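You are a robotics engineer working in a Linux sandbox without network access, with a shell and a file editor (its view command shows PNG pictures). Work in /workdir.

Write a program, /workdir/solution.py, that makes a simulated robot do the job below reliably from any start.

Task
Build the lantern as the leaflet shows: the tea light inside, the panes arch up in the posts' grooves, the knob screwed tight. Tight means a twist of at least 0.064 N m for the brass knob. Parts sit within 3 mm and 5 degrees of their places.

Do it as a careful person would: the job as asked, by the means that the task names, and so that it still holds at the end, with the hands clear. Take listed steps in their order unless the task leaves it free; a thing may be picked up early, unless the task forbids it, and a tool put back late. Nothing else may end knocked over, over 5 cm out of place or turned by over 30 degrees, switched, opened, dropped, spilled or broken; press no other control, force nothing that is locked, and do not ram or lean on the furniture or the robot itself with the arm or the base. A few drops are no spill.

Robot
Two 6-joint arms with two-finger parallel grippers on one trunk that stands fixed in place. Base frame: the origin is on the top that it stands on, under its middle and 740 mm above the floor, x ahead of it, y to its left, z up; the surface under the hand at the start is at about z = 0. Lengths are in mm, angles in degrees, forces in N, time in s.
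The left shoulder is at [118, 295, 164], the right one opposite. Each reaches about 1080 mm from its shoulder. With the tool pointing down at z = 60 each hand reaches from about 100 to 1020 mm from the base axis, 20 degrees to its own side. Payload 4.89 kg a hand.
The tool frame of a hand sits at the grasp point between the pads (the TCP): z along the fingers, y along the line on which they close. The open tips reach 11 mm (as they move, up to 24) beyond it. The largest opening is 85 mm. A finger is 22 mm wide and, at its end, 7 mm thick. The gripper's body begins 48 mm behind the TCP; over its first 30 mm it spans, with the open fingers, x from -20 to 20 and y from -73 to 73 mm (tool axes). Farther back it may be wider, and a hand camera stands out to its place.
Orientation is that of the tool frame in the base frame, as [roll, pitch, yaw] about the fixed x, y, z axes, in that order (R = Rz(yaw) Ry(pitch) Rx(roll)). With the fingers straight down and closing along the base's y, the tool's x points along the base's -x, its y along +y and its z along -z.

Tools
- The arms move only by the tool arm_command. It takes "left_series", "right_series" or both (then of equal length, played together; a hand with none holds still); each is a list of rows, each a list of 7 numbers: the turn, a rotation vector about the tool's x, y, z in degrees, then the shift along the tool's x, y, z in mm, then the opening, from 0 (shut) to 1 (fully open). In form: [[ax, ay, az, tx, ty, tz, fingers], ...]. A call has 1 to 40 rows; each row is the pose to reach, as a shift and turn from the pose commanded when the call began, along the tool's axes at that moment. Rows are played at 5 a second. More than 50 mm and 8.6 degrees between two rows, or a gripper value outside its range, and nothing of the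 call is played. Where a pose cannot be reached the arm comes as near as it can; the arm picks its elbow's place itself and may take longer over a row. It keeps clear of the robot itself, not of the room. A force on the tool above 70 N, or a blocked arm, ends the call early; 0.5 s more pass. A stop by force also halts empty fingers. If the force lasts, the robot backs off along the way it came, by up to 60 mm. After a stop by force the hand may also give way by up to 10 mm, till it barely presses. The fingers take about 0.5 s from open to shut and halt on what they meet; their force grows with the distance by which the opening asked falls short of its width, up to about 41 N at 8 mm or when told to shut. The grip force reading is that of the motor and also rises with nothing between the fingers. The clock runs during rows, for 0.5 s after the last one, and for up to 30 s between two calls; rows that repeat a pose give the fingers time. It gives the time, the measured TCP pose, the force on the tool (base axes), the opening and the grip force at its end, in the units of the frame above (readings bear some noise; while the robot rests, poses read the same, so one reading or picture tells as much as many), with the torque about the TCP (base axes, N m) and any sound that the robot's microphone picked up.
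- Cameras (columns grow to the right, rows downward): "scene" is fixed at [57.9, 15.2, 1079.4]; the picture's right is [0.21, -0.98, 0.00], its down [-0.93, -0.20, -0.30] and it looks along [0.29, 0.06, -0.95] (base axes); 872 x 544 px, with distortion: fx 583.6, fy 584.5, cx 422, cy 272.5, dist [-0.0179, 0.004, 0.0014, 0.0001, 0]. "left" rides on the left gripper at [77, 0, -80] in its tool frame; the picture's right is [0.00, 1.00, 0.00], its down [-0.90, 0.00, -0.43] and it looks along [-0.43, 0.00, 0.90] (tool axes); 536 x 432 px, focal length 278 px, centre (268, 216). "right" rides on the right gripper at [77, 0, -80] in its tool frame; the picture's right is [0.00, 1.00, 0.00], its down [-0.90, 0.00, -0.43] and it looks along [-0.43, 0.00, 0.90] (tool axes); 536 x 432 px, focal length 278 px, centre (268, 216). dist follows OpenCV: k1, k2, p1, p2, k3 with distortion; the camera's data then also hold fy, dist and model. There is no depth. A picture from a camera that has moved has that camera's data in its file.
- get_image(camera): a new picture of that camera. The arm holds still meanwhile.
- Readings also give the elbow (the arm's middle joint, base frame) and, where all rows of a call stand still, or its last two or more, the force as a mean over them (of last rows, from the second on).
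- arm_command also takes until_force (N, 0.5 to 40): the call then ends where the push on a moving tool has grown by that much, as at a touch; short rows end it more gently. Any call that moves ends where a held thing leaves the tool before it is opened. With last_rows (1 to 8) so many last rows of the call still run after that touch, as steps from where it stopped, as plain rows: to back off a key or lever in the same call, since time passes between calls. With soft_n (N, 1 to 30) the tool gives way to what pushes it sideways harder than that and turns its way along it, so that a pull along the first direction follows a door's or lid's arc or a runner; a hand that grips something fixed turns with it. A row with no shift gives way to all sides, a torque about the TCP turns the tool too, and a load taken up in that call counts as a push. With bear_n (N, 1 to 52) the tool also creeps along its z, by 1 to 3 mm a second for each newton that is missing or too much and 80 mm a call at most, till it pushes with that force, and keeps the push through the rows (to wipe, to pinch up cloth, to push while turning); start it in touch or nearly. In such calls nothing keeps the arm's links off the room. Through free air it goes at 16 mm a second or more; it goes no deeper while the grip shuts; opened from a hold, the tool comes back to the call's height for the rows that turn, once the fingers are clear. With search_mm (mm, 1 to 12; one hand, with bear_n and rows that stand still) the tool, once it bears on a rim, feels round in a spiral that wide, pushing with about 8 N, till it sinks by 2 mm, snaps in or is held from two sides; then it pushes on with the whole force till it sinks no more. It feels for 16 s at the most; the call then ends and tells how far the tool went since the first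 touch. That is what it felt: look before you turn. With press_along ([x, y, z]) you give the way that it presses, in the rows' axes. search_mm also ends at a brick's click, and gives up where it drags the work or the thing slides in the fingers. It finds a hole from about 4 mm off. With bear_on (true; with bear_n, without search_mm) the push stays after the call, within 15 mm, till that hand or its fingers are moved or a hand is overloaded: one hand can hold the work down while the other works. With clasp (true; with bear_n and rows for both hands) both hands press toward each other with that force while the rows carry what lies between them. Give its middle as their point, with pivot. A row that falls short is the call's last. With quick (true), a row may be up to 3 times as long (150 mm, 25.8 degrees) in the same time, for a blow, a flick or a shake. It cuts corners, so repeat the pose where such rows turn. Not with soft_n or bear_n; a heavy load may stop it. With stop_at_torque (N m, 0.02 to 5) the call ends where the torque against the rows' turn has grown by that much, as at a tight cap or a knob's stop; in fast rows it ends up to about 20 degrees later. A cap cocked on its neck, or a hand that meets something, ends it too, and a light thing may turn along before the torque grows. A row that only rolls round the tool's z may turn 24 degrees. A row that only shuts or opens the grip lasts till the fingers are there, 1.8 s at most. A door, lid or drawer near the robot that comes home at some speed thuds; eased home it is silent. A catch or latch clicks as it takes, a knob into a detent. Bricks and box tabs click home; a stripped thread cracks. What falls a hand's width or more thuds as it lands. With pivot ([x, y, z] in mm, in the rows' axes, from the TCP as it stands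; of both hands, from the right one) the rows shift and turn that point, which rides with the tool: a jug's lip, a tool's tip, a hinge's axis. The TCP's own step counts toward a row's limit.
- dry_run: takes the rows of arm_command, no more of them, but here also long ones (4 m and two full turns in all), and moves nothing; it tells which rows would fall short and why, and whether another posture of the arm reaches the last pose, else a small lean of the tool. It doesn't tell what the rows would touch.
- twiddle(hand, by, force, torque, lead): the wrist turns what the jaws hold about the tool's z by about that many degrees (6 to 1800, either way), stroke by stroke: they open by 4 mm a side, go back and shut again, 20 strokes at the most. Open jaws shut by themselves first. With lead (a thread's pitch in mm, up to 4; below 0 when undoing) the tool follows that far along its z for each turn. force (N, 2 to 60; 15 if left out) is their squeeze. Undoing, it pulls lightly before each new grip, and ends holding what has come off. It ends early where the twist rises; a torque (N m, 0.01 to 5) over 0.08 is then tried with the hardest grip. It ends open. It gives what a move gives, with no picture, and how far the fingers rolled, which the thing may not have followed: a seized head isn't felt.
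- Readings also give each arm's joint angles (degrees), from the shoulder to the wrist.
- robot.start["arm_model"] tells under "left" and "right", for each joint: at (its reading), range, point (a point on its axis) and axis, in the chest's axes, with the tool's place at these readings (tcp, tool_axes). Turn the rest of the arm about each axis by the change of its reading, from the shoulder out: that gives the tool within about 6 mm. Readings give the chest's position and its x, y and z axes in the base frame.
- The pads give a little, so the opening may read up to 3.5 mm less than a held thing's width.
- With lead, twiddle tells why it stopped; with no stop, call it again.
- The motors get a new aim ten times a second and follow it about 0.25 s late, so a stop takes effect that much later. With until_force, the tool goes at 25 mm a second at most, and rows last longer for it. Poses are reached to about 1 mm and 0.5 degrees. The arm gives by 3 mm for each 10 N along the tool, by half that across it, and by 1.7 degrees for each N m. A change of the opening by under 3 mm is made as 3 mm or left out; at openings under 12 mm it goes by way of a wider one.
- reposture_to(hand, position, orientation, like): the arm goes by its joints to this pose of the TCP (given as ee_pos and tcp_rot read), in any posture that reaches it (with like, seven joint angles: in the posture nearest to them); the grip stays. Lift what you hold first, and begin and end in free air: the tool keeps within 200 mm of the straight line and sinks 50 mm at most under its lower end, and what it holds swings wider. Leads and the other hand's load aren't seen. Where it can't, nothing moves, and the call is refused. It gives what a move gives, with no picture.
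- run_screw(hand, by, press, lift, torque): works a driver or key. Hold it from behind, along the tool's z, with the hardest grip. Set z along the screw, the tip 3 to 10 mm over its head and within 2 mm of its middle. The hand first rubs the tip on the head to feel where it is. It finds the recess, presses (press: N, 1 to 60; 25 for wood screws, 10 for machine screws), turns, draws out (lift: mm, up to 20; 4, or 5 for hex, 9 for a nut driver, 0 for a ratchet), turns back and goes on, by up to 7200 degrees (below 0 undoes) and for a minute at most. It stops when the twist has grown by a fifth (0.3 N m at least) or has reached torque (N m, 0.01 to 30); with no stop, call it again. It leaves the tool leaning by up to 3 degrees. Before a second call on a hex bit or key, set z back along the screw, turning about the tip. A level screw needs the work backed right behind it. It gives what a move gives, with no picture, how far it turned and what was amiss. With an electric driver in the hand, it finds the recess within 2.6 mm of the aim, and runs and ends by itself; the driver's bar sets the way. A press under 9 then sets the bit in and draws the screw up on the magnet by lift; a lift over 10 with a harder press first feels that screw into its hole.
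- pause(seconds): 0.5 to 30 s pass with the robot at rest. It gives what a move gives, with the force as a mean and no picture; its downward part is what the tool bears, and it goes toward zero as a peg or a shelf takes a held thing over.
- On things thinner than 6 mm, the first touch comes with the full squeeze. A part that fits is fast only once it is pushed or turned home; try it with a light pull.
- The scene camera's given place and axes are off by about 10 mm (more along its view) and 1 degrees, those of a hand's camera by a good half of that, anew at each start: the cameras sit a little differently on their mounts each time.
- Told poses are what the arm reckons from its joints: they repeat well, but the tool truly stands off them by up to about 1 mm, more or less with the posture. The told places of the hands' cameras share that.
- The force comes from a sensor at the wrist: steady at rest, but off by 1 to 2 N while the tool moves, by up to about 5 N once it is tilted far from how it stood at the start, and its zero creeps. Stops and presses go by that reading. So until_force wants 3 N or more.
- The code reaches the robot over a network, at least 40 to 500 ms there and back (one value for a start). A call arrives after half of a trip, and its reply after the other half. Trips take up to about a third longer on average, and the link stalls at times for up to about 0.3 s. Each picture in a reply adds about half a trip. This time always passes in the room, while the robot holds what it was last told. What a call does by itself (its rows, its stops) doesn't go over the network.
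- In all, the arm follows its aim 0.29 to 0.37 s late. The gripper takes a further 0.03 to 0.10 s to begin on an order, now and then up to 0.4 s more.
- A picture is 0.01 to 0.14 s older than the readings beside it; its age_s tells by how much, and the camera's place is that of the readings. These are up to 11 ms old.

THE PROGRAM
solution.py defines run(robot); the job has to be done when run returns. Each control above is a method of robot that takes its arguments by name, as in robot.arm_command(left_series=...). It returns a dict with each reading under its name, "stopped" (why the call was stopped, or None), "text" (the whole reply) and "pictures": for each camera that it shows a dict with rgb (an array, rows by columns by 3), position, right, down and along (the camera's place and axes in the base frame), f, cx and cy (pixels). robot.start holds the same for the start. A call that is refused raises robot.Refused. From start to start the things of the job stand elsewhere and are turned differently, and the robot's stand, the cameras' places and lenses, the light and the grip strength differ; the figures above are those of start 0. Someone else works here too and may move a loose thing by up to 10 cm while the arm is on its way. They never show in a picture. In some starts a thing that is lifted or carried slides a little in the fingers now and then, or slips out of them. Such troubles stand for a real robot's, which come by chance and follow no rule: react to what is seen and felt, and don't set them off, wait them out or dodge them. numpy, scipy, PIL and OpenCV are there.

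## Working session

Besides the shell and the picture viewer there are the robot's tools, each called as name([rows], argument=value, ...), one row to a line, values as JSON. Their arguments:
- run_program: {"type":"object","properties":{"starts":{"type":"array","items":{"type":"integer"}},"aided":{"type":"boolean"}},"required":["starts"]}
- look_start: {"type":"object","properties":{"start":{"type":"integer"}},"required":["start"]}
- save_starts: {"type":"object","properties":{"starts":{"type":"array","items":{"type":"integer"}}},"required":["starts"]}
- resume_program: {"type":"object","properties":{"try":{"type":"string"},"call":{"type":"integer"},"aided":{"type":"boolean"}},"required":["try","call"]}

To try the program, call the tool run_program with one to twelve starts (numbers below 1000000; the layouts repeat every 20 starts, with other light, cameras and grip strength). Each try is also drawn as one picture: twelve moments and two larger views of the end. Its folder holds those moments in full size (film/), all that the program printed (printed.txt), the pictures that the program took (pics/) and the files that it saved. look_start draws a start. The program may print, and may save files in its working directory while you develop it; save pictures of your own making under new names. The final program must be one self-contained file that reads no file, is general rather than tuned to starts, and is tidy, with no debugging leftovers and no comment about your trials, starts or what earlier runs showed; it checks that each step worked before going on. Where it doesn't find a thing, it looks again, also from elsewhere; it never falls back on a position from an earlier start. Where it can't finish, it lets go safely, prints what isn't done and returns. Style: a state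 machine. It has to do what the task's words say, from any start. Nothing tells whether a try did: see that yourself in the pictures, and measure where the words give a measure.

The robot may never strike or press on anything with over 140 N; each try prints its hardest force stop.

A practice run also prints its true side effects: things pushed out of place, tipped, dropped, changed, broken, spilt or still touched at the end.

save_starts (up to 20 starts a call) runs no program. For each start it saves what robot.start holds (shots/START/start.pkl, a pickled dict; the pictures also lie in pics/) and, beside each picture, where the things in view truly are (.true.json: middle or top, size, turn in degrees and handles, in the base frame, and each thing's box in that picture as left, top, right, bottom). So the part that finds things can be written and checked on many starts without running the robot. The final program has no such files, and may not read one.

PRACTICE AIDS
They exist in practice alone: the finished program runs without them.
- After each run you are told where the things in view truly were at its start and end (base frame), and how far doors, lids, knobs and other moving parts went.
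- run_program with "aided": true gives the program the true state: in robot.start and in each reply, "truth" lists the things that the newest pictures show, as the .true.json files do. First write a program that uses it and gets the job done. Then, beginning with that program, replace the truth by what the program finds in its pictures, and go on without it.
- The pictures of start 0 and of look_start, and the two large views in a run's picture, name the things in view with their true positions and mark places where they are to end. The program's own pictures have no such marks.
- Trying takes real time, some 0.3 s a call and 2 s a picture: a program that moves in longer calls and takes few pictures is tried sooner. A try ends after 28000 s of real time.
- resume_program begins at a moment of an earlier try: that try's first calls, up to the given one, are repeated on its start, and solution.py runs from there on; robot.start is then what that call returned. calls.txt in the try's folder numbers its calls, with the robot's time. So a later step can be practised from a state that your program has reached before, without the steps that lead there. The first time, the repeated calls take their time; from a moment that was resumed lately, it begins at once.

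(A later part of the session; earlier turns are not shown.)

```bash
cd /workdir; ls; wc -l src/*; cat mk.sh; cat src/a_geom.py src/b_parts.py
```

```text
__pycache__
body.py
dev.py
lib0.py
mk.sh
pics
runs
shots
solution.py
src
start0
t1.py
t2.py
t3.py
t4.py
t5.py
t6.py
t7.py
t8.py
v
  198 src/a_geom.py
   79 src/b_parts.py
  246 src/c_fit.py
  205 src/d_arm.py
  179 src/e_find.py
  907 total
#!/bin/bash
# mk.sh body.py : all of src + a body
cd /workdir; cat src/[a-y]_*.py "$@" > solution.py; python3 -m py_compile solution.py
import itertools

import cv2
import numpy as np
from scipy import ndimage
from scipy.spatial import ConvexHull, cKDTree
from scipy.spatial.transform import Rotation

# ------------------------------------------------------------------ geometry

X, Y, Z = np.eye(3)


def unit(v):
    v = np.asarray(v, float)
    return v / max(np.linalg.norm(v), 1e-12)


def turn(axis, degrees):
    return Rotation.from_rotvec(unit(axis) * np.radians(degrees)).as_matrix()


def pose(position=(0, 0, 0), axes=None):
    T = np.eye(4)
    T[:3, 3] = position
    if axes is not None:
        T[:3, :3] = axes
    return T


def spin(axis, degrees):
    return pose(axes=turn(axis, degrees))


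def shift(x, y, z):
    return pose((x, y, z))


def inv(T):
    return pose(-T[:3, :3].T @ T[:3, 3], T[:3, :3].T)


def apply(T, points):
    return np.asarray(points, float) @ T[:3, :3].T + T[:3, 3]


def rotvec(R):
    return Rotation.from_matrix(R[:3, :3]).as_rotvec(degrees=True)


def twist(x):
    """Pose from a shift (mm) and a rotation vector (degrees)."""
    return pose(x[:3], Rotation.from_rotvec(x[3:], degrees=True).as_matrix())


def wrap(angle, period=360.0):
    return (angle + period / 2) % period - period / 2


def swing(a, b):
    """The smallest rotation that takes direction a to direction b."""
    a, b = unit(a), unit(b)
    axis = np.cross(a, b)
    if np.linalg.norm(axis) < 1e-9:
        return np.eye(3) if a @ b > 0 else turn(np.cross(a, (0.3, 0.5, 0.8)), 180)
    return turn(axis, np.degrees(np.arctan2(np.linalg.norm(axis), a @ b)))


def lean(T):
    """Angle between a pose's z axis and the vertical."""
    return np.degrees(np.arccos(np.clip(T[2, 2], -1, 1)))


def heading(T):
    """Turn of a pose about the vertical, once its lean is taken out."""
    R = swing(T[:3, 2], Z) @ T[:3, :3]
    return np.degrees(np.arctan2(R[1, 0], R[0, 0]))


def upright(position, yaw=0.0):
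    return pose(position, turn(Z, yaw))


def gap(A, B):
    """Distance (mm) and angle (degrees) between two poses."""
    return np.linalg.norm(A[:3, 3] - B[:3, 3]), np.linalg.norm(rotvec(inv(A) @ B))


def square(side, z, at=(0, 0)):
    h = side / 2
    return np.array([(at[0] + a * h, at[1] + b * h, z) for a, b in ((1, 1), (-1, 1), (-1, -1), (1, -1))])


def circle(radius, z, n=36):
    a = np.arange(n) * 2 * np.pi / n
    return np.c_[radius * np.cos(a), radius * np.sin(a), np.full(n, float(z))]


class Solid:
    """A convex body, given by its corners."""

    def __init__(self, *corners):
        self.corners = np.vstack(corners).astype(float)
        self.planes = np.unique(np.round(ConvexHull(self.corners).equations, 5), axis=0)
        self.middle = (self.corners.min(0) + self.corners.max(0)) / 2
        self.radius = np.linalg.norm(self.corners - self.middle, axis=1).max()

    def distance(self, points):
        """A lower bound of the points' distance; below 0 inside."""
        return (points @ self.planes[:, :3].T + self.planes[:, 3]).max(1)

    def blocks(self, eye, points, grow):
        """Which of the sight lines from eye to points pass through the body."""
        start = self.planes[:, :3] @ eye + self.planes[:, 3] - grow
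        rate = (points - eye) @ self.planes[:, :3].T
        rate[np.abs(rate) < 1e-9] = 1e-9
        t = -start / rate
        enter = np.where(rate < 0, t, 0).max(1).clip(0)
        leave = np.where(rate > 0, t, 1).min(1).clip(None, 1)
        return enter < leave


def box(x0, x1, y0, y1, z0, z1):
    return Solid(list(itertools.product((x0, x1), (y0, y1), (z0, z1))))


def drum(r0, z0, r1, z1):
    return Solid(circle(r0, z0, 20), circle(r1, z1, 20))


def quarters(solid):
    return [Solid(apply(spin(Z, 90 * k), solid.corners)) for k in range(4)]


def surface_points(solid, spacing):
    """Points spread over a solid's surface, its corners among them."""
    points = []
    for triangle in solid.corners[ConvexHull(solid.corners).simplices]:
        n = int(np.ceil(np.linalg.norm(triangle - np.roll(triangle, 1, 0), axis=1).max() / spacing))
        points += [np.array([i, j, n - i - j]) @ triangle / n for i in range(n + 1) for j in range(n + 1 - i)]
    points = np.array(points)
    _, first = np.unique(np.round((points - solid.middle) / (0.8 * spacing)), axis=0, return_index=True)
    return np.vstack([solid.corners, points[first]])


class Shape:
    """A part's solids, and the edges by which it is found in pictures.

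    loops and lines are straight edges, rings are (radius, z), cones are
    (r0, z0, r1, z1) whose outlines depend on the view. An outlined shape is
    one box, of which only the outline counts."""

    def __init__(self, solids, loops=(), lines=(), rings=(), cones=(), outlined=False, step=2.5):
        self.solids, self.cones, self.outlined, self.step = solids, cones, outlined, step
        lines = list(lines) + [(p[i - 1], p[i]) for p in loops for i in range(len(p))]
        self.fixed = [self._line(a, b) for a, b in lines]
        for radius, z in rings:
            points = circle(radius, z, max(12, int(2 * np.pi * radius / step)))
            self.fixed.append((points, np.cross(Z, points) / radius))
        self.corners = np.vstack([s.corners for s in solids])

    def _line(self, a, b):
        a, b = np.asarray(a, float), np.asarray(b, float)
        n = max(1, int(np.linalg.norm(b - a) / self.step))
        return a + np.outer((np.arange(n) + 0.5) / n, b - a), np.tile(unit(b - a), (n, 1))

    def edges(self, eye):
        """Points on the edges, their directions and the numbers of their edges."""
        runs = []
        for r0, z0, r1, z1 in self.cones:
            reach = (r0 + (r1 - r0) * (eye[2] - z0) / (z1 - z0)) / max(np.hypot(*eye[:2]), 1e-6)
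            for side in (-1, 1) if abs(reach) < 1 else ():
                a = np.arctan2(eye[1], eye[0]) + side * np.arccos(reach)
                out = np.array([np.cos(a), np.sin(a), 0])
                runs.append(self._line(r0 * out + z0 * Z, r1 * out + z1 * Z))
        if self.outlined:
            ends = np.array([self.corners.min(0), self.corners.max(0)])
            facing = np.array([eye < ends[0], eye > ends[1]])
            for axis, i, j in itertools.product(range(3), range(2), range(2)):
                u, v = (axis + 1) % 3, (axis + 2) % 3
                if facing[i, u] != facing[j, v]:
                    line = ends.copy()
                    line[:, u], line[:, v] = ends[i, u], ends[j, v]
                    runs.append(self._line(*line))
        runs += self.fixed
        return (np.vstack([r[0] for r in runs]), np.vstack([r[1] for r in runs]),
                np.concatenate([np.full(len(r[0]), i) for i, r in enumerate(runs)]))


def hidden(things, eye, points, grow):
    """Which points are hidden from eye by things, a list of (solids, pose)."""
    out = np.zeros(len(points), bool)
    for solids, T in things:
        local_eye, local = apply(inv(T), eye), apply(inv(T), points)
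        for solid in solids:
            out |= solid.blocks(local_eye, local, grow)
    return out

# ------------------------------------------------------------------ the kit
# Each part's frame lies in the middle of its underside, z up; the foot's lies
# in the middle of its top, with x away from the robot and y toward the posts.

BOARD_TOP, FOOT_TOP = 9.0, 29.0
CORNERS = [(40, 40), (-40, 40), (-40, -40), (40, -40)]
GROOVE = [(8, 1.5), (3.5, 1.5), (3.5, -1.5), (8, -1.5)]
POST_OUTLINE = [(8, -8)] + GROOVE[::-1] + [(8, 8)] + [(y, x) for x, y in GROOVE] + [(-8, 8), (-8, -8)]
POST_STANDS = [(60, 180), (60, 250), (-10, 180), (-10, 250)]
PANE_STANDS = [(-5, -165), (65, -165), (-5, -275), (65, -275)]


def ring_wall(outer, inner, z0, z1):
    a, b = circle(outer, 0, 12), circle(inner / np.cos(np.pi / 12), 0, 12)
    return [Solid(*[np.array([a[i - 1], a[i], b[i - 1], b[i]]) + z * Z for z in (z0, z1)]) for i in range(12)]


def uprights(low, high):
    return list(zip(low, high))


FOOT = Shape([box(-58, 58, -58, 58, -20, 0)],
             loops=[square(116, 0), square(116, -20)] + [square(16.4, 0, c) for c in CORNERS], rings=[(22.4, 0)])
BOARD = box(-150, 130, -330, 330, -29, -20)
RACKS = [box(-30, 80, 160, 270, -20, -8)] + [box(x - 12, x + 12, y - 44, y + 44, -20, -2) for x, y in PANE_STANDS]
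LEAFLET = Solid([(x, y, z) for y in (-210, 210) for x, z in ((0, 0), (193, 265), (193, 0))])
LEAFLET_AHEAD = 155.0


class Part:
    """A kind of part: how it looks, where it is held and how it goes in.

    turns     in how many turns about its axis it is alike (0: round)
    grip      width between the fingers, height of the grip, reach of the tips below that, offset across
    entry     how far above its seat it first meets what takes it
    hull      solids that stand for it in outlines and in collision checks
    marks     further (colour, point) pairs that tell one end from the other"""

    def __init__(self, name, shape, colour, turns, grip, entry, hull=None, marks=(), topples=False):
        self.name, self.shape, self.colour, self.turns = name, shape, colour, turns
        self.width, self.grip_z, self.grip_depth, self.grip_y = grip
        self.entry, self.marks, self.topples = entry, marks, topples
        self.hull = hull or shape.solids
        self.points = np.vstack([surface_points(s, 10.0) for s in self.hull])
        self.middle = np.array([0, 0, self.hull[0].middle[2]])
        self.radius = np.hypot(*self.points[:, :2].T).max()


HOLDER = Part("candle holder",
              Shape([drum(22, 0, 22, 3)] + ring_wall(22, 20, 0, 20), step=2.0,
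                    rings=[(21.8, 20), (21.8, 0), (19.9, 20), (19.9, 3)], cones=[(21.8, 0, 21.8, 20)]),
              "brass", 0, grip=(44, 16, 8, 0), entry=5, hull=[drum(22, 0, 22, 20)])
LIGHT = Part("tea light",
             Shape([drum(19, 0, 19, 36), drum(5, 36, 3, 54)], step=2.0,
                   rings=[(18.8, 36), (18.8, 0)], cones=[(18.8, 0, 18.8, 36)]),
             "pale", 0, grip=(38, 29, 8, 0), entry=17, hull=[drum(19, 0, 19, 36)],
             marks=[("wood", (0, 0, 43)), ("wood", (0, 0, 46))], topples=True)
POST = Part("post",
            Shape([box(-8, 8, -8, 8, 0, 120)], step=1.5, lines=uprights(square(16, 0), square(16, 120)),
                  loops=[[(x, y, 120) for x, y in POST_OUTLINE], square(16, 0)]),
            "pale", 4, grip=(16, 108, 14, 0), entry=14, topples=True)
PANE = Part("pane", Shape([box(-36, 36, -0.8, 0.8, 0, 104)], outlined=True, step=1.5),
            "red", 2, grip=(1.6, 96, 12, 0), entry=106)
FRAME = Part("frame",
             Shape(quarters(box(30, 53, -53, 53, 10, 14)) + quarters(box(49, 53, -53, 53, 0, 14)),
                   loops=[square(106, 14), square(106, 0), square(60, 14)],
                   lines=uprights(square(106, 0), square(106, 14))),
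             "pale", 4, grip=(23, 11, 7.5, 41.5), entry=10, hull=quarters(box(30, 53, -53, 53, 0, 14)))
ROOF_BODY = [Solid(square(94, 8), square(94, 10), square(30, 33.5)), Solid(square(30, 33.5), square(30, 48))]
ROOF = Part("roof",
            Shape(ROOF_BODY + [Solid(square(59, 0), square(59, 8)), drum(3, 48, 3, 58)],
                  loops=[square(94, 10), square(30, 33.5), square(30, 48)],
                  lines=uprights(square(94, 10), square(30, 33.5)) + uprights(square(30, 33.5), square(30, 48))),
            "green", 4, grip=(30, 44, 8, 0), entry=8, hull=ROOF_BODY + [Solid(square(59, 0), square(59, 8))])
KNOB = Part("knob",
            Shape([Solid(circle(12, 0, 20), circle(12, 16, 20), [26 * Z])], step=1.2,
                  rings=[(11.6, 16), (11.6, 0)], cones=[(11.6, 0, 11.6, 16), (11.6, 16, 0, 26)]),
            "brass", 0, grip=(23.5, 12, 8, 0), entry=10, topples=True)
```

```bash
cd /workdir; cat src/c_fit.py src/d_arm.py
```

```text
# ------------------------------------------------------------------ pictures


def widen(mask, pixels):
    """A mask grown, or for pixels below 0 shrunk."""
    brush = cv2.getStructuringElement(cv2.MORPH_ELLIPSE, (2 * abs(pixels) + 1,) * 2)
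    return (cv2.dilate if pixels > 0 else cv2.erode)(mask.astype(np.uint8), brush) > 0


class View:
    """One picture with its camera; covers lists what the gripper hides in it."""

    def __init__(self, picture, covers=()):
        self.rgb = np.ascontiguousarray(picture["rgb"][:, :, :3])
        self.smooth = cv2.GaussianBlur(self.rgb.astype(np.float32), (0, 0), 0.6)
        u, _, vt = np.linalg.svd(np.c_[picture["right"], picture["down"], picture["along"]])
        self.camera = pose(picture["position"], u @ vt)
        self.tool = None
        self.focal = np.array([picture["f"], picture.get("fy", picture["f"])], float)
        self.centre = np.array([picture["cx"], picture["cy"]], float) - 0.5
        self.dist = np.asarray(picture.get("dist", np.zeros(5)), float)
        self.size = np.array(self.rgb.shape[1::-1])
        self.covers = list(covers)
        self.cache = {}

    def pixels(self, local):
        """Pixels of points given in the camera's frame."""
        xy = local[..., :2] / np.maximum(local[..., 2:], 1e-3)
        if self.dist.any():
            k1, k2, p1, p2, k3 = self.dist[:5]
            x, y = xy[..., 0], xy[..., 1]
            r2 = np.minimum(x * x + y * y, 3.0)
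            k = 1 + r2 * (k1 + r2 * (k2 + r2 * k3))
            xy = np.stack([x * k + 2 * p1 * x * y + p2 * (r2 + 2 * x * x),
                           y * k + p1 * (r2 + 2 * y * y) + 2 * p2 * x * y], -1)
        return xy * self.focal + self.centre

    def project(self, points):
        return self.pixels(apply(inv(self.camera), points))

    def inside(self, uv, margin=0):
        return ((uv >= margin) & (uv <= self.size - 1 - margin)).all(-1)

    def rays(self, uv):
        matrix = np.array([[self.focal[0], 0, self.centre[0]], [0, self.focal[1], self.centre[1]], [0, 0, 1]])
        xy = cv2.undistortPoints(np.asarray(uv, float).reshape(-1, 1, 2), matrix, self.dist)[:, 0]
        return np.c_[xy, np.ones(len(xy))] @ self.camera[:3, :3].T

    def on_level(self, uv, z):
        """Where the pixels' sight lines meet the level z."""
        rays, eye = self.rays(uv), self.camera[:3, 3]
        return eye + rays * ((z - eye[2]) / np.minimum(rays[:, 2:], -1e-3))

    def lookup(self, image, uv, outside):
        """The nearest values of a map of this picture."""
        at = np.rint(uv).astype(int).clip(0, self.size - 1)
        values = image[at[..., 1], at[..., 0]]
        values[~self.inside(uv)] = outside
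        return values

    def outline(self, things, grow=0):
        """The pixels that things, a list of (solids, pose), take up."""
        mask = np.zeros(self.rgb.shape[:2], np.uint8)
        for solids, T in things:
            for solid in solids:
                local = apply(inv(self.camera) @ T, solid.corners)
                if local[:, 2].max() > 15:
                    local[:, 2] = local[:, 2].clip(15)
                    uv = np.rint(self.pixels(local).clip(-4000, 4000) * 8).astype(np.int32)
                    cv2.fillConvexPoly(mask, cv2.convexHull(uv), 1, shift=3)
        return widen(mask, grow)

    def sample(self, uv):
        """Colours between the pixels."""
        image = self.smooth
        uv = np.asarray(uv, np.float32)
        flat = uv.reshape(-1, 2)
        grid = np.zeros((len(flat) // 1024 + 1, 1024, 2), np.float32)
        grid.reshape(-1, 2)[:len(flat)] = flat
        out = cv2.remap(image, grid, None, cv2.INTER_CUBIC, borderMode=cv2.BORDER_REPLICATE)
        return out.reshape((-1,) + image.shape[2:])[:len(flat)].reshape(uv.shape[:-1] + image.shape[2:])


class Loose:
    """A pose to be fitted. It may stray from its first guess by about sigma
    (mm along, degrees about the axes of frame); a sigma of 0 holds it."""

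    def __init__(self, guess, sigma, frame=None, shape=None):
        self.guess, self.shape = guess, shape
        self.frame = guess if frame is None else frame
        self.sigma = np.maximum(np.asarray(sigma, float), 1e-4)
        self.x = np.zeros(6)
        self.seen = self.matched = 0
        self.spread = self.sigma

    @property
    def pose(self):
        return self.frame @ twist(self.x) @ inv(self.frame) @ self.guess

    @property
    def support(self):
        """The share of its visible edges that the pictures bear out."""
        return self.matched / max(self.seen, 1)

    def motion(self, points):
        """How points that ride with the pose move with each unknown."""
        axes = self.frame[:3, :3]
        arm = points - apply(self.frame, self.x[:3])
        turning = np.cross(axes.T[None], arm[:, None]) * np.pi / 180
        return np.concatenate([np.broadcast_to(axes.T, turning.shape), turning], 1)


def visible_edges(view, camera, body, others):
    """Edge points of a body (in its frame) that show clearly, with pixels and normals."""
    T = body.pose
    eye = camera[:3, 3]
    points, along, number = body.shape.edges(apply(inv(T), eye))
    to_camera = inv(camera) @ T
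    local = apply(to_camera, points)
    uv = view.pixels(local)
    step = view.pixels(apply(to_camera, points + 0.5 * along)) - uv
    length = np.linalg.norm(step, axis=1)
    keep = view.inside(uv, 4) & (local[:, 2] > 30) & (length * local[:, 2] > 0.08 * view.focal[0])
    world = apply(T, points)
    for things, grow in (([(body.shape.solids, T)], -0.15), (view.covers, 1.0), (others, 0.3)):
        keep[keep] = ~hidden(things, eye, world[keep], grow)
    step = step[keep] / length[keep, None]
    points, uv, number = points[keep], uv[keep], number[keep]
    normal = np.c_[-step[:, 1], step[:, 0]]
    clear = np.ones(len(uv), bool)
    if len(uv) > 1 and not body.shape.outlined:
        i, j = cKDTree(uv).query_pairs(6.0, output_type="ndarray").T
        apart = np.abs(((uv[i] - uv[j]) * normal[i]).sum(1))
        twin = ((number[i] != number[j]) & (np.abs((normal[i] * normal[j]).sum(1)) > 0.97)
                & (apart > 0.7) & (apart < 2.4))
        clear[j[twin]] = False
        if not body.shape.cones:
            clear[i[twin]] = False
    return points[clear], uv[clear], normal[clear]


def edge_offsets(view, uv, normal, reach):
    """Along each normal, the offset and strength of the likeliest edge within reach."""
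    s = np.arange(-reach - 1.5, reach + 1.6, 0.5)
    along = np.c_[normal[:, 1], -normal[:, 0]]
    line = uv[:, None] + s[None, :, None] * normal[:, None]
    colour = sum(view.sample(line + k * along[:, None]) for k in (-1.0, 0.0, 1.0)) / 3
    change = colour[:, 2:] - colour[:, :-2]
    slope = np.linalg.norm(change, axis=2) / np.sqrt(3)
    noise = 0.9 + 0.012 * colour[:, 2:-2].mean(2)
    mid, before, after = slope[:, 1:-1], slope[:, :-2], slope[:, 2:]
    peak = (mid >= before) & (mid > after) & (mid > noise)
    place = s[2:-2] + 0.25 * (before - after) / np.minimum(before - 2 * mid + after, -1e-6)
    merit = np.where(peak, (mid - 0.5 * noise).clip(0) ** 0.7 * np.exp(-0.5 * (s[2:-2] / (0.6 * reach)) ** 2), 0)
    best = (np.arange(len(uv)), merit.argmax(1))
    return np.where(peak[best], place[best], 0), np.where(peak[best], mid[best] / noise[best], 0)


def fit(views, bodies, others=(), reaches=(8, 5, 3, 2), cameras=None):
    """Move the bodies till their edges lie on those in the views.

    cameras gives for each view the loose corrections (in its own frame) of its camera."""
    cameras = cameras or [[] for _ in views]
    unknowns = list(dict.fromkeys(list(bodies) + [c for cs in cameras for c in cs]))
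    column = {u: slice(6 * i, 6 * i + 6) for i, u in enumerate(unknowns)}
    prior = np.concatenate([u.sigma for u in unknowns]) ** -2.0

    def camera_of(k):
        T = views[k].camera
        for correction in cameras[k]:
            T = T @ correction.pose
        return T

    for reach in reaches:
        found = []
        for k, view in enumerate(views):
            for body in bodies:
                rest = list(others) + [(b.shape.solids, b.pose) for b in bodies if b is not body]
                points, uv, normal = visible_edges(view, camera_of(k), body, rest)
                if len(points):
                    offset, strength = edge_offsets(view, uv, normal, reach)
                    found.append((k, body, points, uv + offset[:, None] * normal, normal, strength))
        for scale in np.maximum(reach * np.array([0.5, 0.35, 0.2, 0.15]), 0.35):
            matrix = np.diag(prior)
            vector = -prior * np.concatenate([u.x for u in unknowns])
            for body in bodies:
                body.seen = body.matched = 0
            for k, body, points, target, normal, strength in found:
                camera, world = camera_of(k), apply(body.pose, points)
                local = apply(inv(camera), world)
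                miss = ((target - views[k].pixels(local)) * normal).sum(1)
                pull = normal * views[k].focal / local[:, 2:]
                pull = np.c_[pull, -(pull * local[:, :2]).sum(1) / local[:, 2]]
                rows = np.zeros((len(points), len(prior)))
                rows[:, column[body]] = np.einsum("nij,nj->ni", body.motion(world), pull @ camera[:3, :3].T)
                for correction in cameras[k]:
                    rows[:, column[correction]] = -np.einsum("nij,nj->ni", correction.motion(local), pull)
                weight = (strength / 6).clip(0, 1) ** 2 / (1 + (miss / scale) ** 2) ** 2 / 0.5 ** 2
                matrix = matrix + rows.T @ (rows * weight[:, None])
                vector = vector + rows.T @ (weight * miss)
                body.seen += len(points)
                body.matched += int(((strength > 1.5) & (np.abs(miss) < 0.8)).sum())
            change = np.linalg.solve(matrix, vector)
            for u in unknowns:
                u.x = u.x + change[column[u]]
    spread = np.sqrt(np.diag(np.linalg.inv(matrix)))
    for u in unknowns:
        u.spread = spread[column[u]]


def edge_strength(view, uv, normal):
    """How clearly the picture has edges across these normals at these pixels, 0 to 1."""
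    if "tensor" not in view.cache:
        soft = cv2.GaussianBlur(view.smooth, (0, 0), 0.8)
        level = 6 + 0.1 * soft.mean(2, keepdims=True)
        gx, gy = (cv2.Sobel(soft, cv2.CV_32F, *order, scale=0.25) / level for order in ((1, 0), (0, 1)))
        view.cache["tensor"] = np.dstack([(gx * gx).mean(2), 2 * (gx * gy).mean(2), (gy * gy).mean(2)])
    tensor = view.lookup(view.cache["tensor"], uv, 0.0)
    power = tensor[..., 0] * normal[:, 0] ** 2 + tensor[..., 1] * normal.prod(1) + tensor[..., 2] * normal[:, 1] ** 2
    return np.tanh(np.sqrt(power.clip(0)) * 1.5)


def grid(*spans):
    """All twists with each of the six values within +-span in the given step."""
    return np.array(list(itertools.product(*[np.arange(-s, s + 1e-6, d) if s else [0] for s, d in spans])))


def moved_points(frame, twists, points):
    """World points after each of many twists about the axes of frame."""
    turned = np.einsum("kij,nj->kni", Rotation.from_rotvec(twists[:, 3:], degrees=True).as_matrix(),
                       apply(inv(frame), points))
    return apply(frame, turned + twists[:, None, :3])


def scan(views, body, twists, others=()):
    """Set a body to that twist of many which puts its edges on the strongest ones in the views."""
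    merit = np.zeros(len(twists))
    for view in views:
        points, _, normal = visible_edges(view, view.camera, body, others)
        every = slice(None, None, len(points) // 150 + 1)
        world = apply(body.guess, points[every])
        for k in range(0, len(twists) if len(world) else 0, 2000):
            uv = view.project(moved_points(body.frame, twists[k:k + 2000], world))
            merit[k:k + 2000] += edge_strength(view, uv, normal[every]).sum(1)
    body.x = twists[np.argmax(merit - 1e-3 * np.abs(twists).sum(1))].astype(float)

# ------------------------------------------------------------------ the robot

DOWN = np.diag([-1.0, 1.0, -1.0])
OPEN = 85.0


class Trouble(Exception):
    """A step did not work out."""


def tip_reach(width):
    """How far the finger tips stand beyond the TCP at an opening."""
    return 24.5 - 57 + np.sqrt(57 ** 2 - (min(width, OPEN) / 2 - 5.2) ** 2)


def finger_solids(width):
    half, tip = max(width, 0) / 2, tip_reach(width)
    solids = []
    for s in (1, -1):
        solids += [box(-11, 11, s * half, s * (half + 8), tip - 38, tip),
                   box(-8, 8, s * (half + 7), s * (half + 15), tip - 45, tip - 4),
                   box(-14, 14, s * half, s * (half + 20), tip - 58, tip - 36),
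                   box(-19, 19, s * max(half - 22, 0), s * min(half + 46, 74), -80, tip - 50)]
    return solids


HAND_SOLIDS = [drum(40, -150, 40, -64), box(60, 98, -18, 18, -112, -72), box(30, 70, -10, 10, -135, -90)]


def cross_matrix(v):
    return np.array([[0, -v[2], v[1]], [v[2], 0, -v[0]], [-v[1], v[0], 0]])


class Chain:
    """An arm's kinematics, from the model that the robot gives of itself."""

    def __init__(self, model, chest):
        self.used = [i for i, axis in enumerate(model["axis"]) if np.any(axis)]
        self.zero = np.array(model["at"])[self.used]
        self.limits = np.array(model["range"])[self.used]
        self.points = apply(chest, np.array(model["point"])[self.used])
        self.axes = np.array([chest[:3, :3] @ unit(model["axis"][i]) for i in self.used])
        self.crosses = [(cross_matrix(a), cross_matrix(a) @ cross_matrix(a)) for a in self.axes]
        u, _, vt = np.linalg.svd(np.array(model["tool_axes"]).T)
        self.tool = chest @ pose(model["tcp"], u @ vt)

    def forward(self, q):
        """The tool's pose, and each joint's point and axis."""
        R, t = np.eye(3), np.zeros(3)
        points, axes = np.zeros((2, len(q), 3))
        for i, a in enumerate(np.radians(q - self.zero)):
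            points[i], axes[i] = R @ self.points[i] + t, R @ self.axes[i]
            R = R @ (np.eye(3) + np.sin(a) * self.crosses[i][0] + (1 - np.cos(a)) * self.crosses[i][1])
            t = points[i] - R @ self.points[i]
        return pose(t, R) @ self.tool, points, axes

    def solve(self, T, q):
        """Joint angles for a pose, reached from q without a change of posture, or None."""
        for _ in range(25):
            now, points, axes = self.forward(q)
            off = T[:3, 3] - now[:3, 3]
            E = T[:3, :3] @ now[:3, :3].T
            turned = 0.5 * np.array([E[2, 1] - E[1, 2], E[0, 2] - E[2, 0], E[1, 0] - E[0, 1]])
            if np.abs(off).max() < 0.5 and np.abs(turned).max() < 0.002:
                return q
            J = np.c_[np.cross(axes, now[:3, 3] - points), 200 * axes].T
            step = np.degrees(np.linalg.solve(J.T @ J + 25 * np.eye(len(q)), J.T @ np.r_[off, 200 * turned]))
            q = q + step / max(1, np.abs(step).max() / 15)
        return None

    def allows(self, q, margin=3.0):
        return bool(((q > self.limits[:, 0] + margin) & (q < self.limits[:, 1] - margin)).all())

    def track(self, A, q, B):
        """Joint angles at B after a straight move from A, and the roll about the tool's z on the way."""
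        roll = roll_between(A, B)
        for T in between(A, B, roll, 120, 25):
            q = self.solve(T, q)
            if q is None:
                return None, roll
        _, _, axes = self.forward(q)
        extra = wrap(q[-1]) - q[-1]
        q = np.r_[q[:-1], q[-1] + extra]
        roll += extra * np.sign(axes[-1] @ B[:3, 2])
        return (q if self.allows(q) else None), roll


def roll_between(A, B):
    R = (swing(A[:3, 2], B[:3, 2]) @ A[:3, :3]).T @ B[:3, :3]
    return np.degrees(np.arctan2(R[1, 0], R[0, 0]))


def between(A, B, roll, step, angle):
    """Poses on the straight way from A to B, with the given roll about the tool's z."""
    tilt = rotvec(swing(A[:3, 2], B[:3, 2]))
    way = B[:3, 3] - A[:3, 3]
    n = int(np.ceil(max(np.linalg.norm(way) / step, np.hypot(np.linalg.norm(tilt), roll) / angle, 1e-6)))
    return [pose(A[:3, 3] + t * way, twist(np.r_[0, 0, 0, t * tilt])[:3, :3] @ A[:3, :3] @ turn(Z, t * roll))
            for t in np.arange(1, n + 1) / n]


class Hand:
    """One arm with its gripper and camera."""

    def __init__(self, rig, side):
        self.rig, self.side = rig, side
        start = rig.read
        self.chain = Chain(start["arm_model"][side], pose(start["chest position"], np.array(start["chest axes"]).T))
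        self.base = self.chain.points[0]
        self.outward = np.sign(self.base[1])
        self.mount = inv(self.tool) @ View(start["pictures"][side]).camera
        self.opening = OPEN

    def reading(self, name):
        return np.array(self.rig.read[f"{self.side}_{name}"], float)

    @property
    def tool(self):
        return pose(self.reading("ee_pos"),
                    Rotation.from_euler("xyz", self.reading("tcp_rot"), degrees=True).as_matrix())

    @property
    def joints(self):
        return self.reading("joint angles")[self.chain.used]

    @property
    def width(self):
        return float(self.reading("grip_width"))

    @property
    def force(self):
        return self.reading("wrist_force")

    def rows(self, origin, poses):
        steps = [inv(origin) @ T for T in poses]
        return [[float(v) for v in (*rotvec(S), *S[:3, 3], self.opening / OPEN)] for S in steps]

    def play(self, poses, origin=None, **options):
        """Go through the poses, which count from origin; tells why the arm stopped, if it did."""
        origin = self.tool if origin is None else origin
        while poses:
            n = 1
            while n < min(len(poses), 40) and gap(origin, poses[n])[1] < 160:
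                n += 1
            reply = self.rig.call("arm_command", **{f"{self.side}_series": self.rows(origin, poses[:n])}, **options)
            if reply["stopped"]:
                return reply["stopped"]
            origin, poses = poses[n - 1], poses[n:]
        return None

    def route(self, goals, step=40.0, angle=8.0):
        """Poses along straight moves through the goals, with the wrist kept in its range."""
        poses, T, q = [], self.tool, self.joints
        for goal in goals:
            q, roll = self.chain.track(T, q, goal)
            if q is None:
                return None
            poses += between(T, goal, roll, step, angle)
            T = goal
        return poses

    def obstacle_on(self, goals):
        """What the robot itself has against this route, or None."""
        poses = self.route(goals, 150.0, 45.0)
        if poses is None:
            return "out of reach"
        reply = self.rig.call("dry_run", **{f"{self.side}_series": self.rows(self.tool, poses[-40:])})
        return reply["text"] if "short" in reply["text"] else None

    def move(self, *goals, step=40.0, **options):
        poses = self.route(goals, step)
        if poses is None:
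            raise Trouble(f"the {self.side} arm cannot reach {np.round(goals[-1][:3, 3])}")
        return self.play(poses, **options)

    def set_fingers(self, opening, rows=3):
        self.opening = float(np.clip(opening, 0, OPEN))
        self.play([self.tool] * rows)

    def look(self):
        picture = self.rig.call("get_image", camera=self.side)["pictures"][self.side]
        view = View(picture, self.rig.covers())
        view.tool, view.camera = self.tool, self.tool @ self.mount
        return view


class Rig:
    """The robot, with its newest readings."""

    def __init__(self, robot):
        self.robot = robot
        self.read = dict(robot.start)
        self.hands = [Hand(self, "left"), Hand(self, "right")]

    def call(self, name, **arguments):
        reply = getattr(self.robot, name)(**arguments)
        self.read.update(reply)
        return reply

    def covers(self):
        return [(finger_solids(hand.width) + HAND_SOLIDS[:1], hand.tool) for hand in self.hands]

    def other(self, hand):
        return self.hands[hand is self.hands[0]]
```

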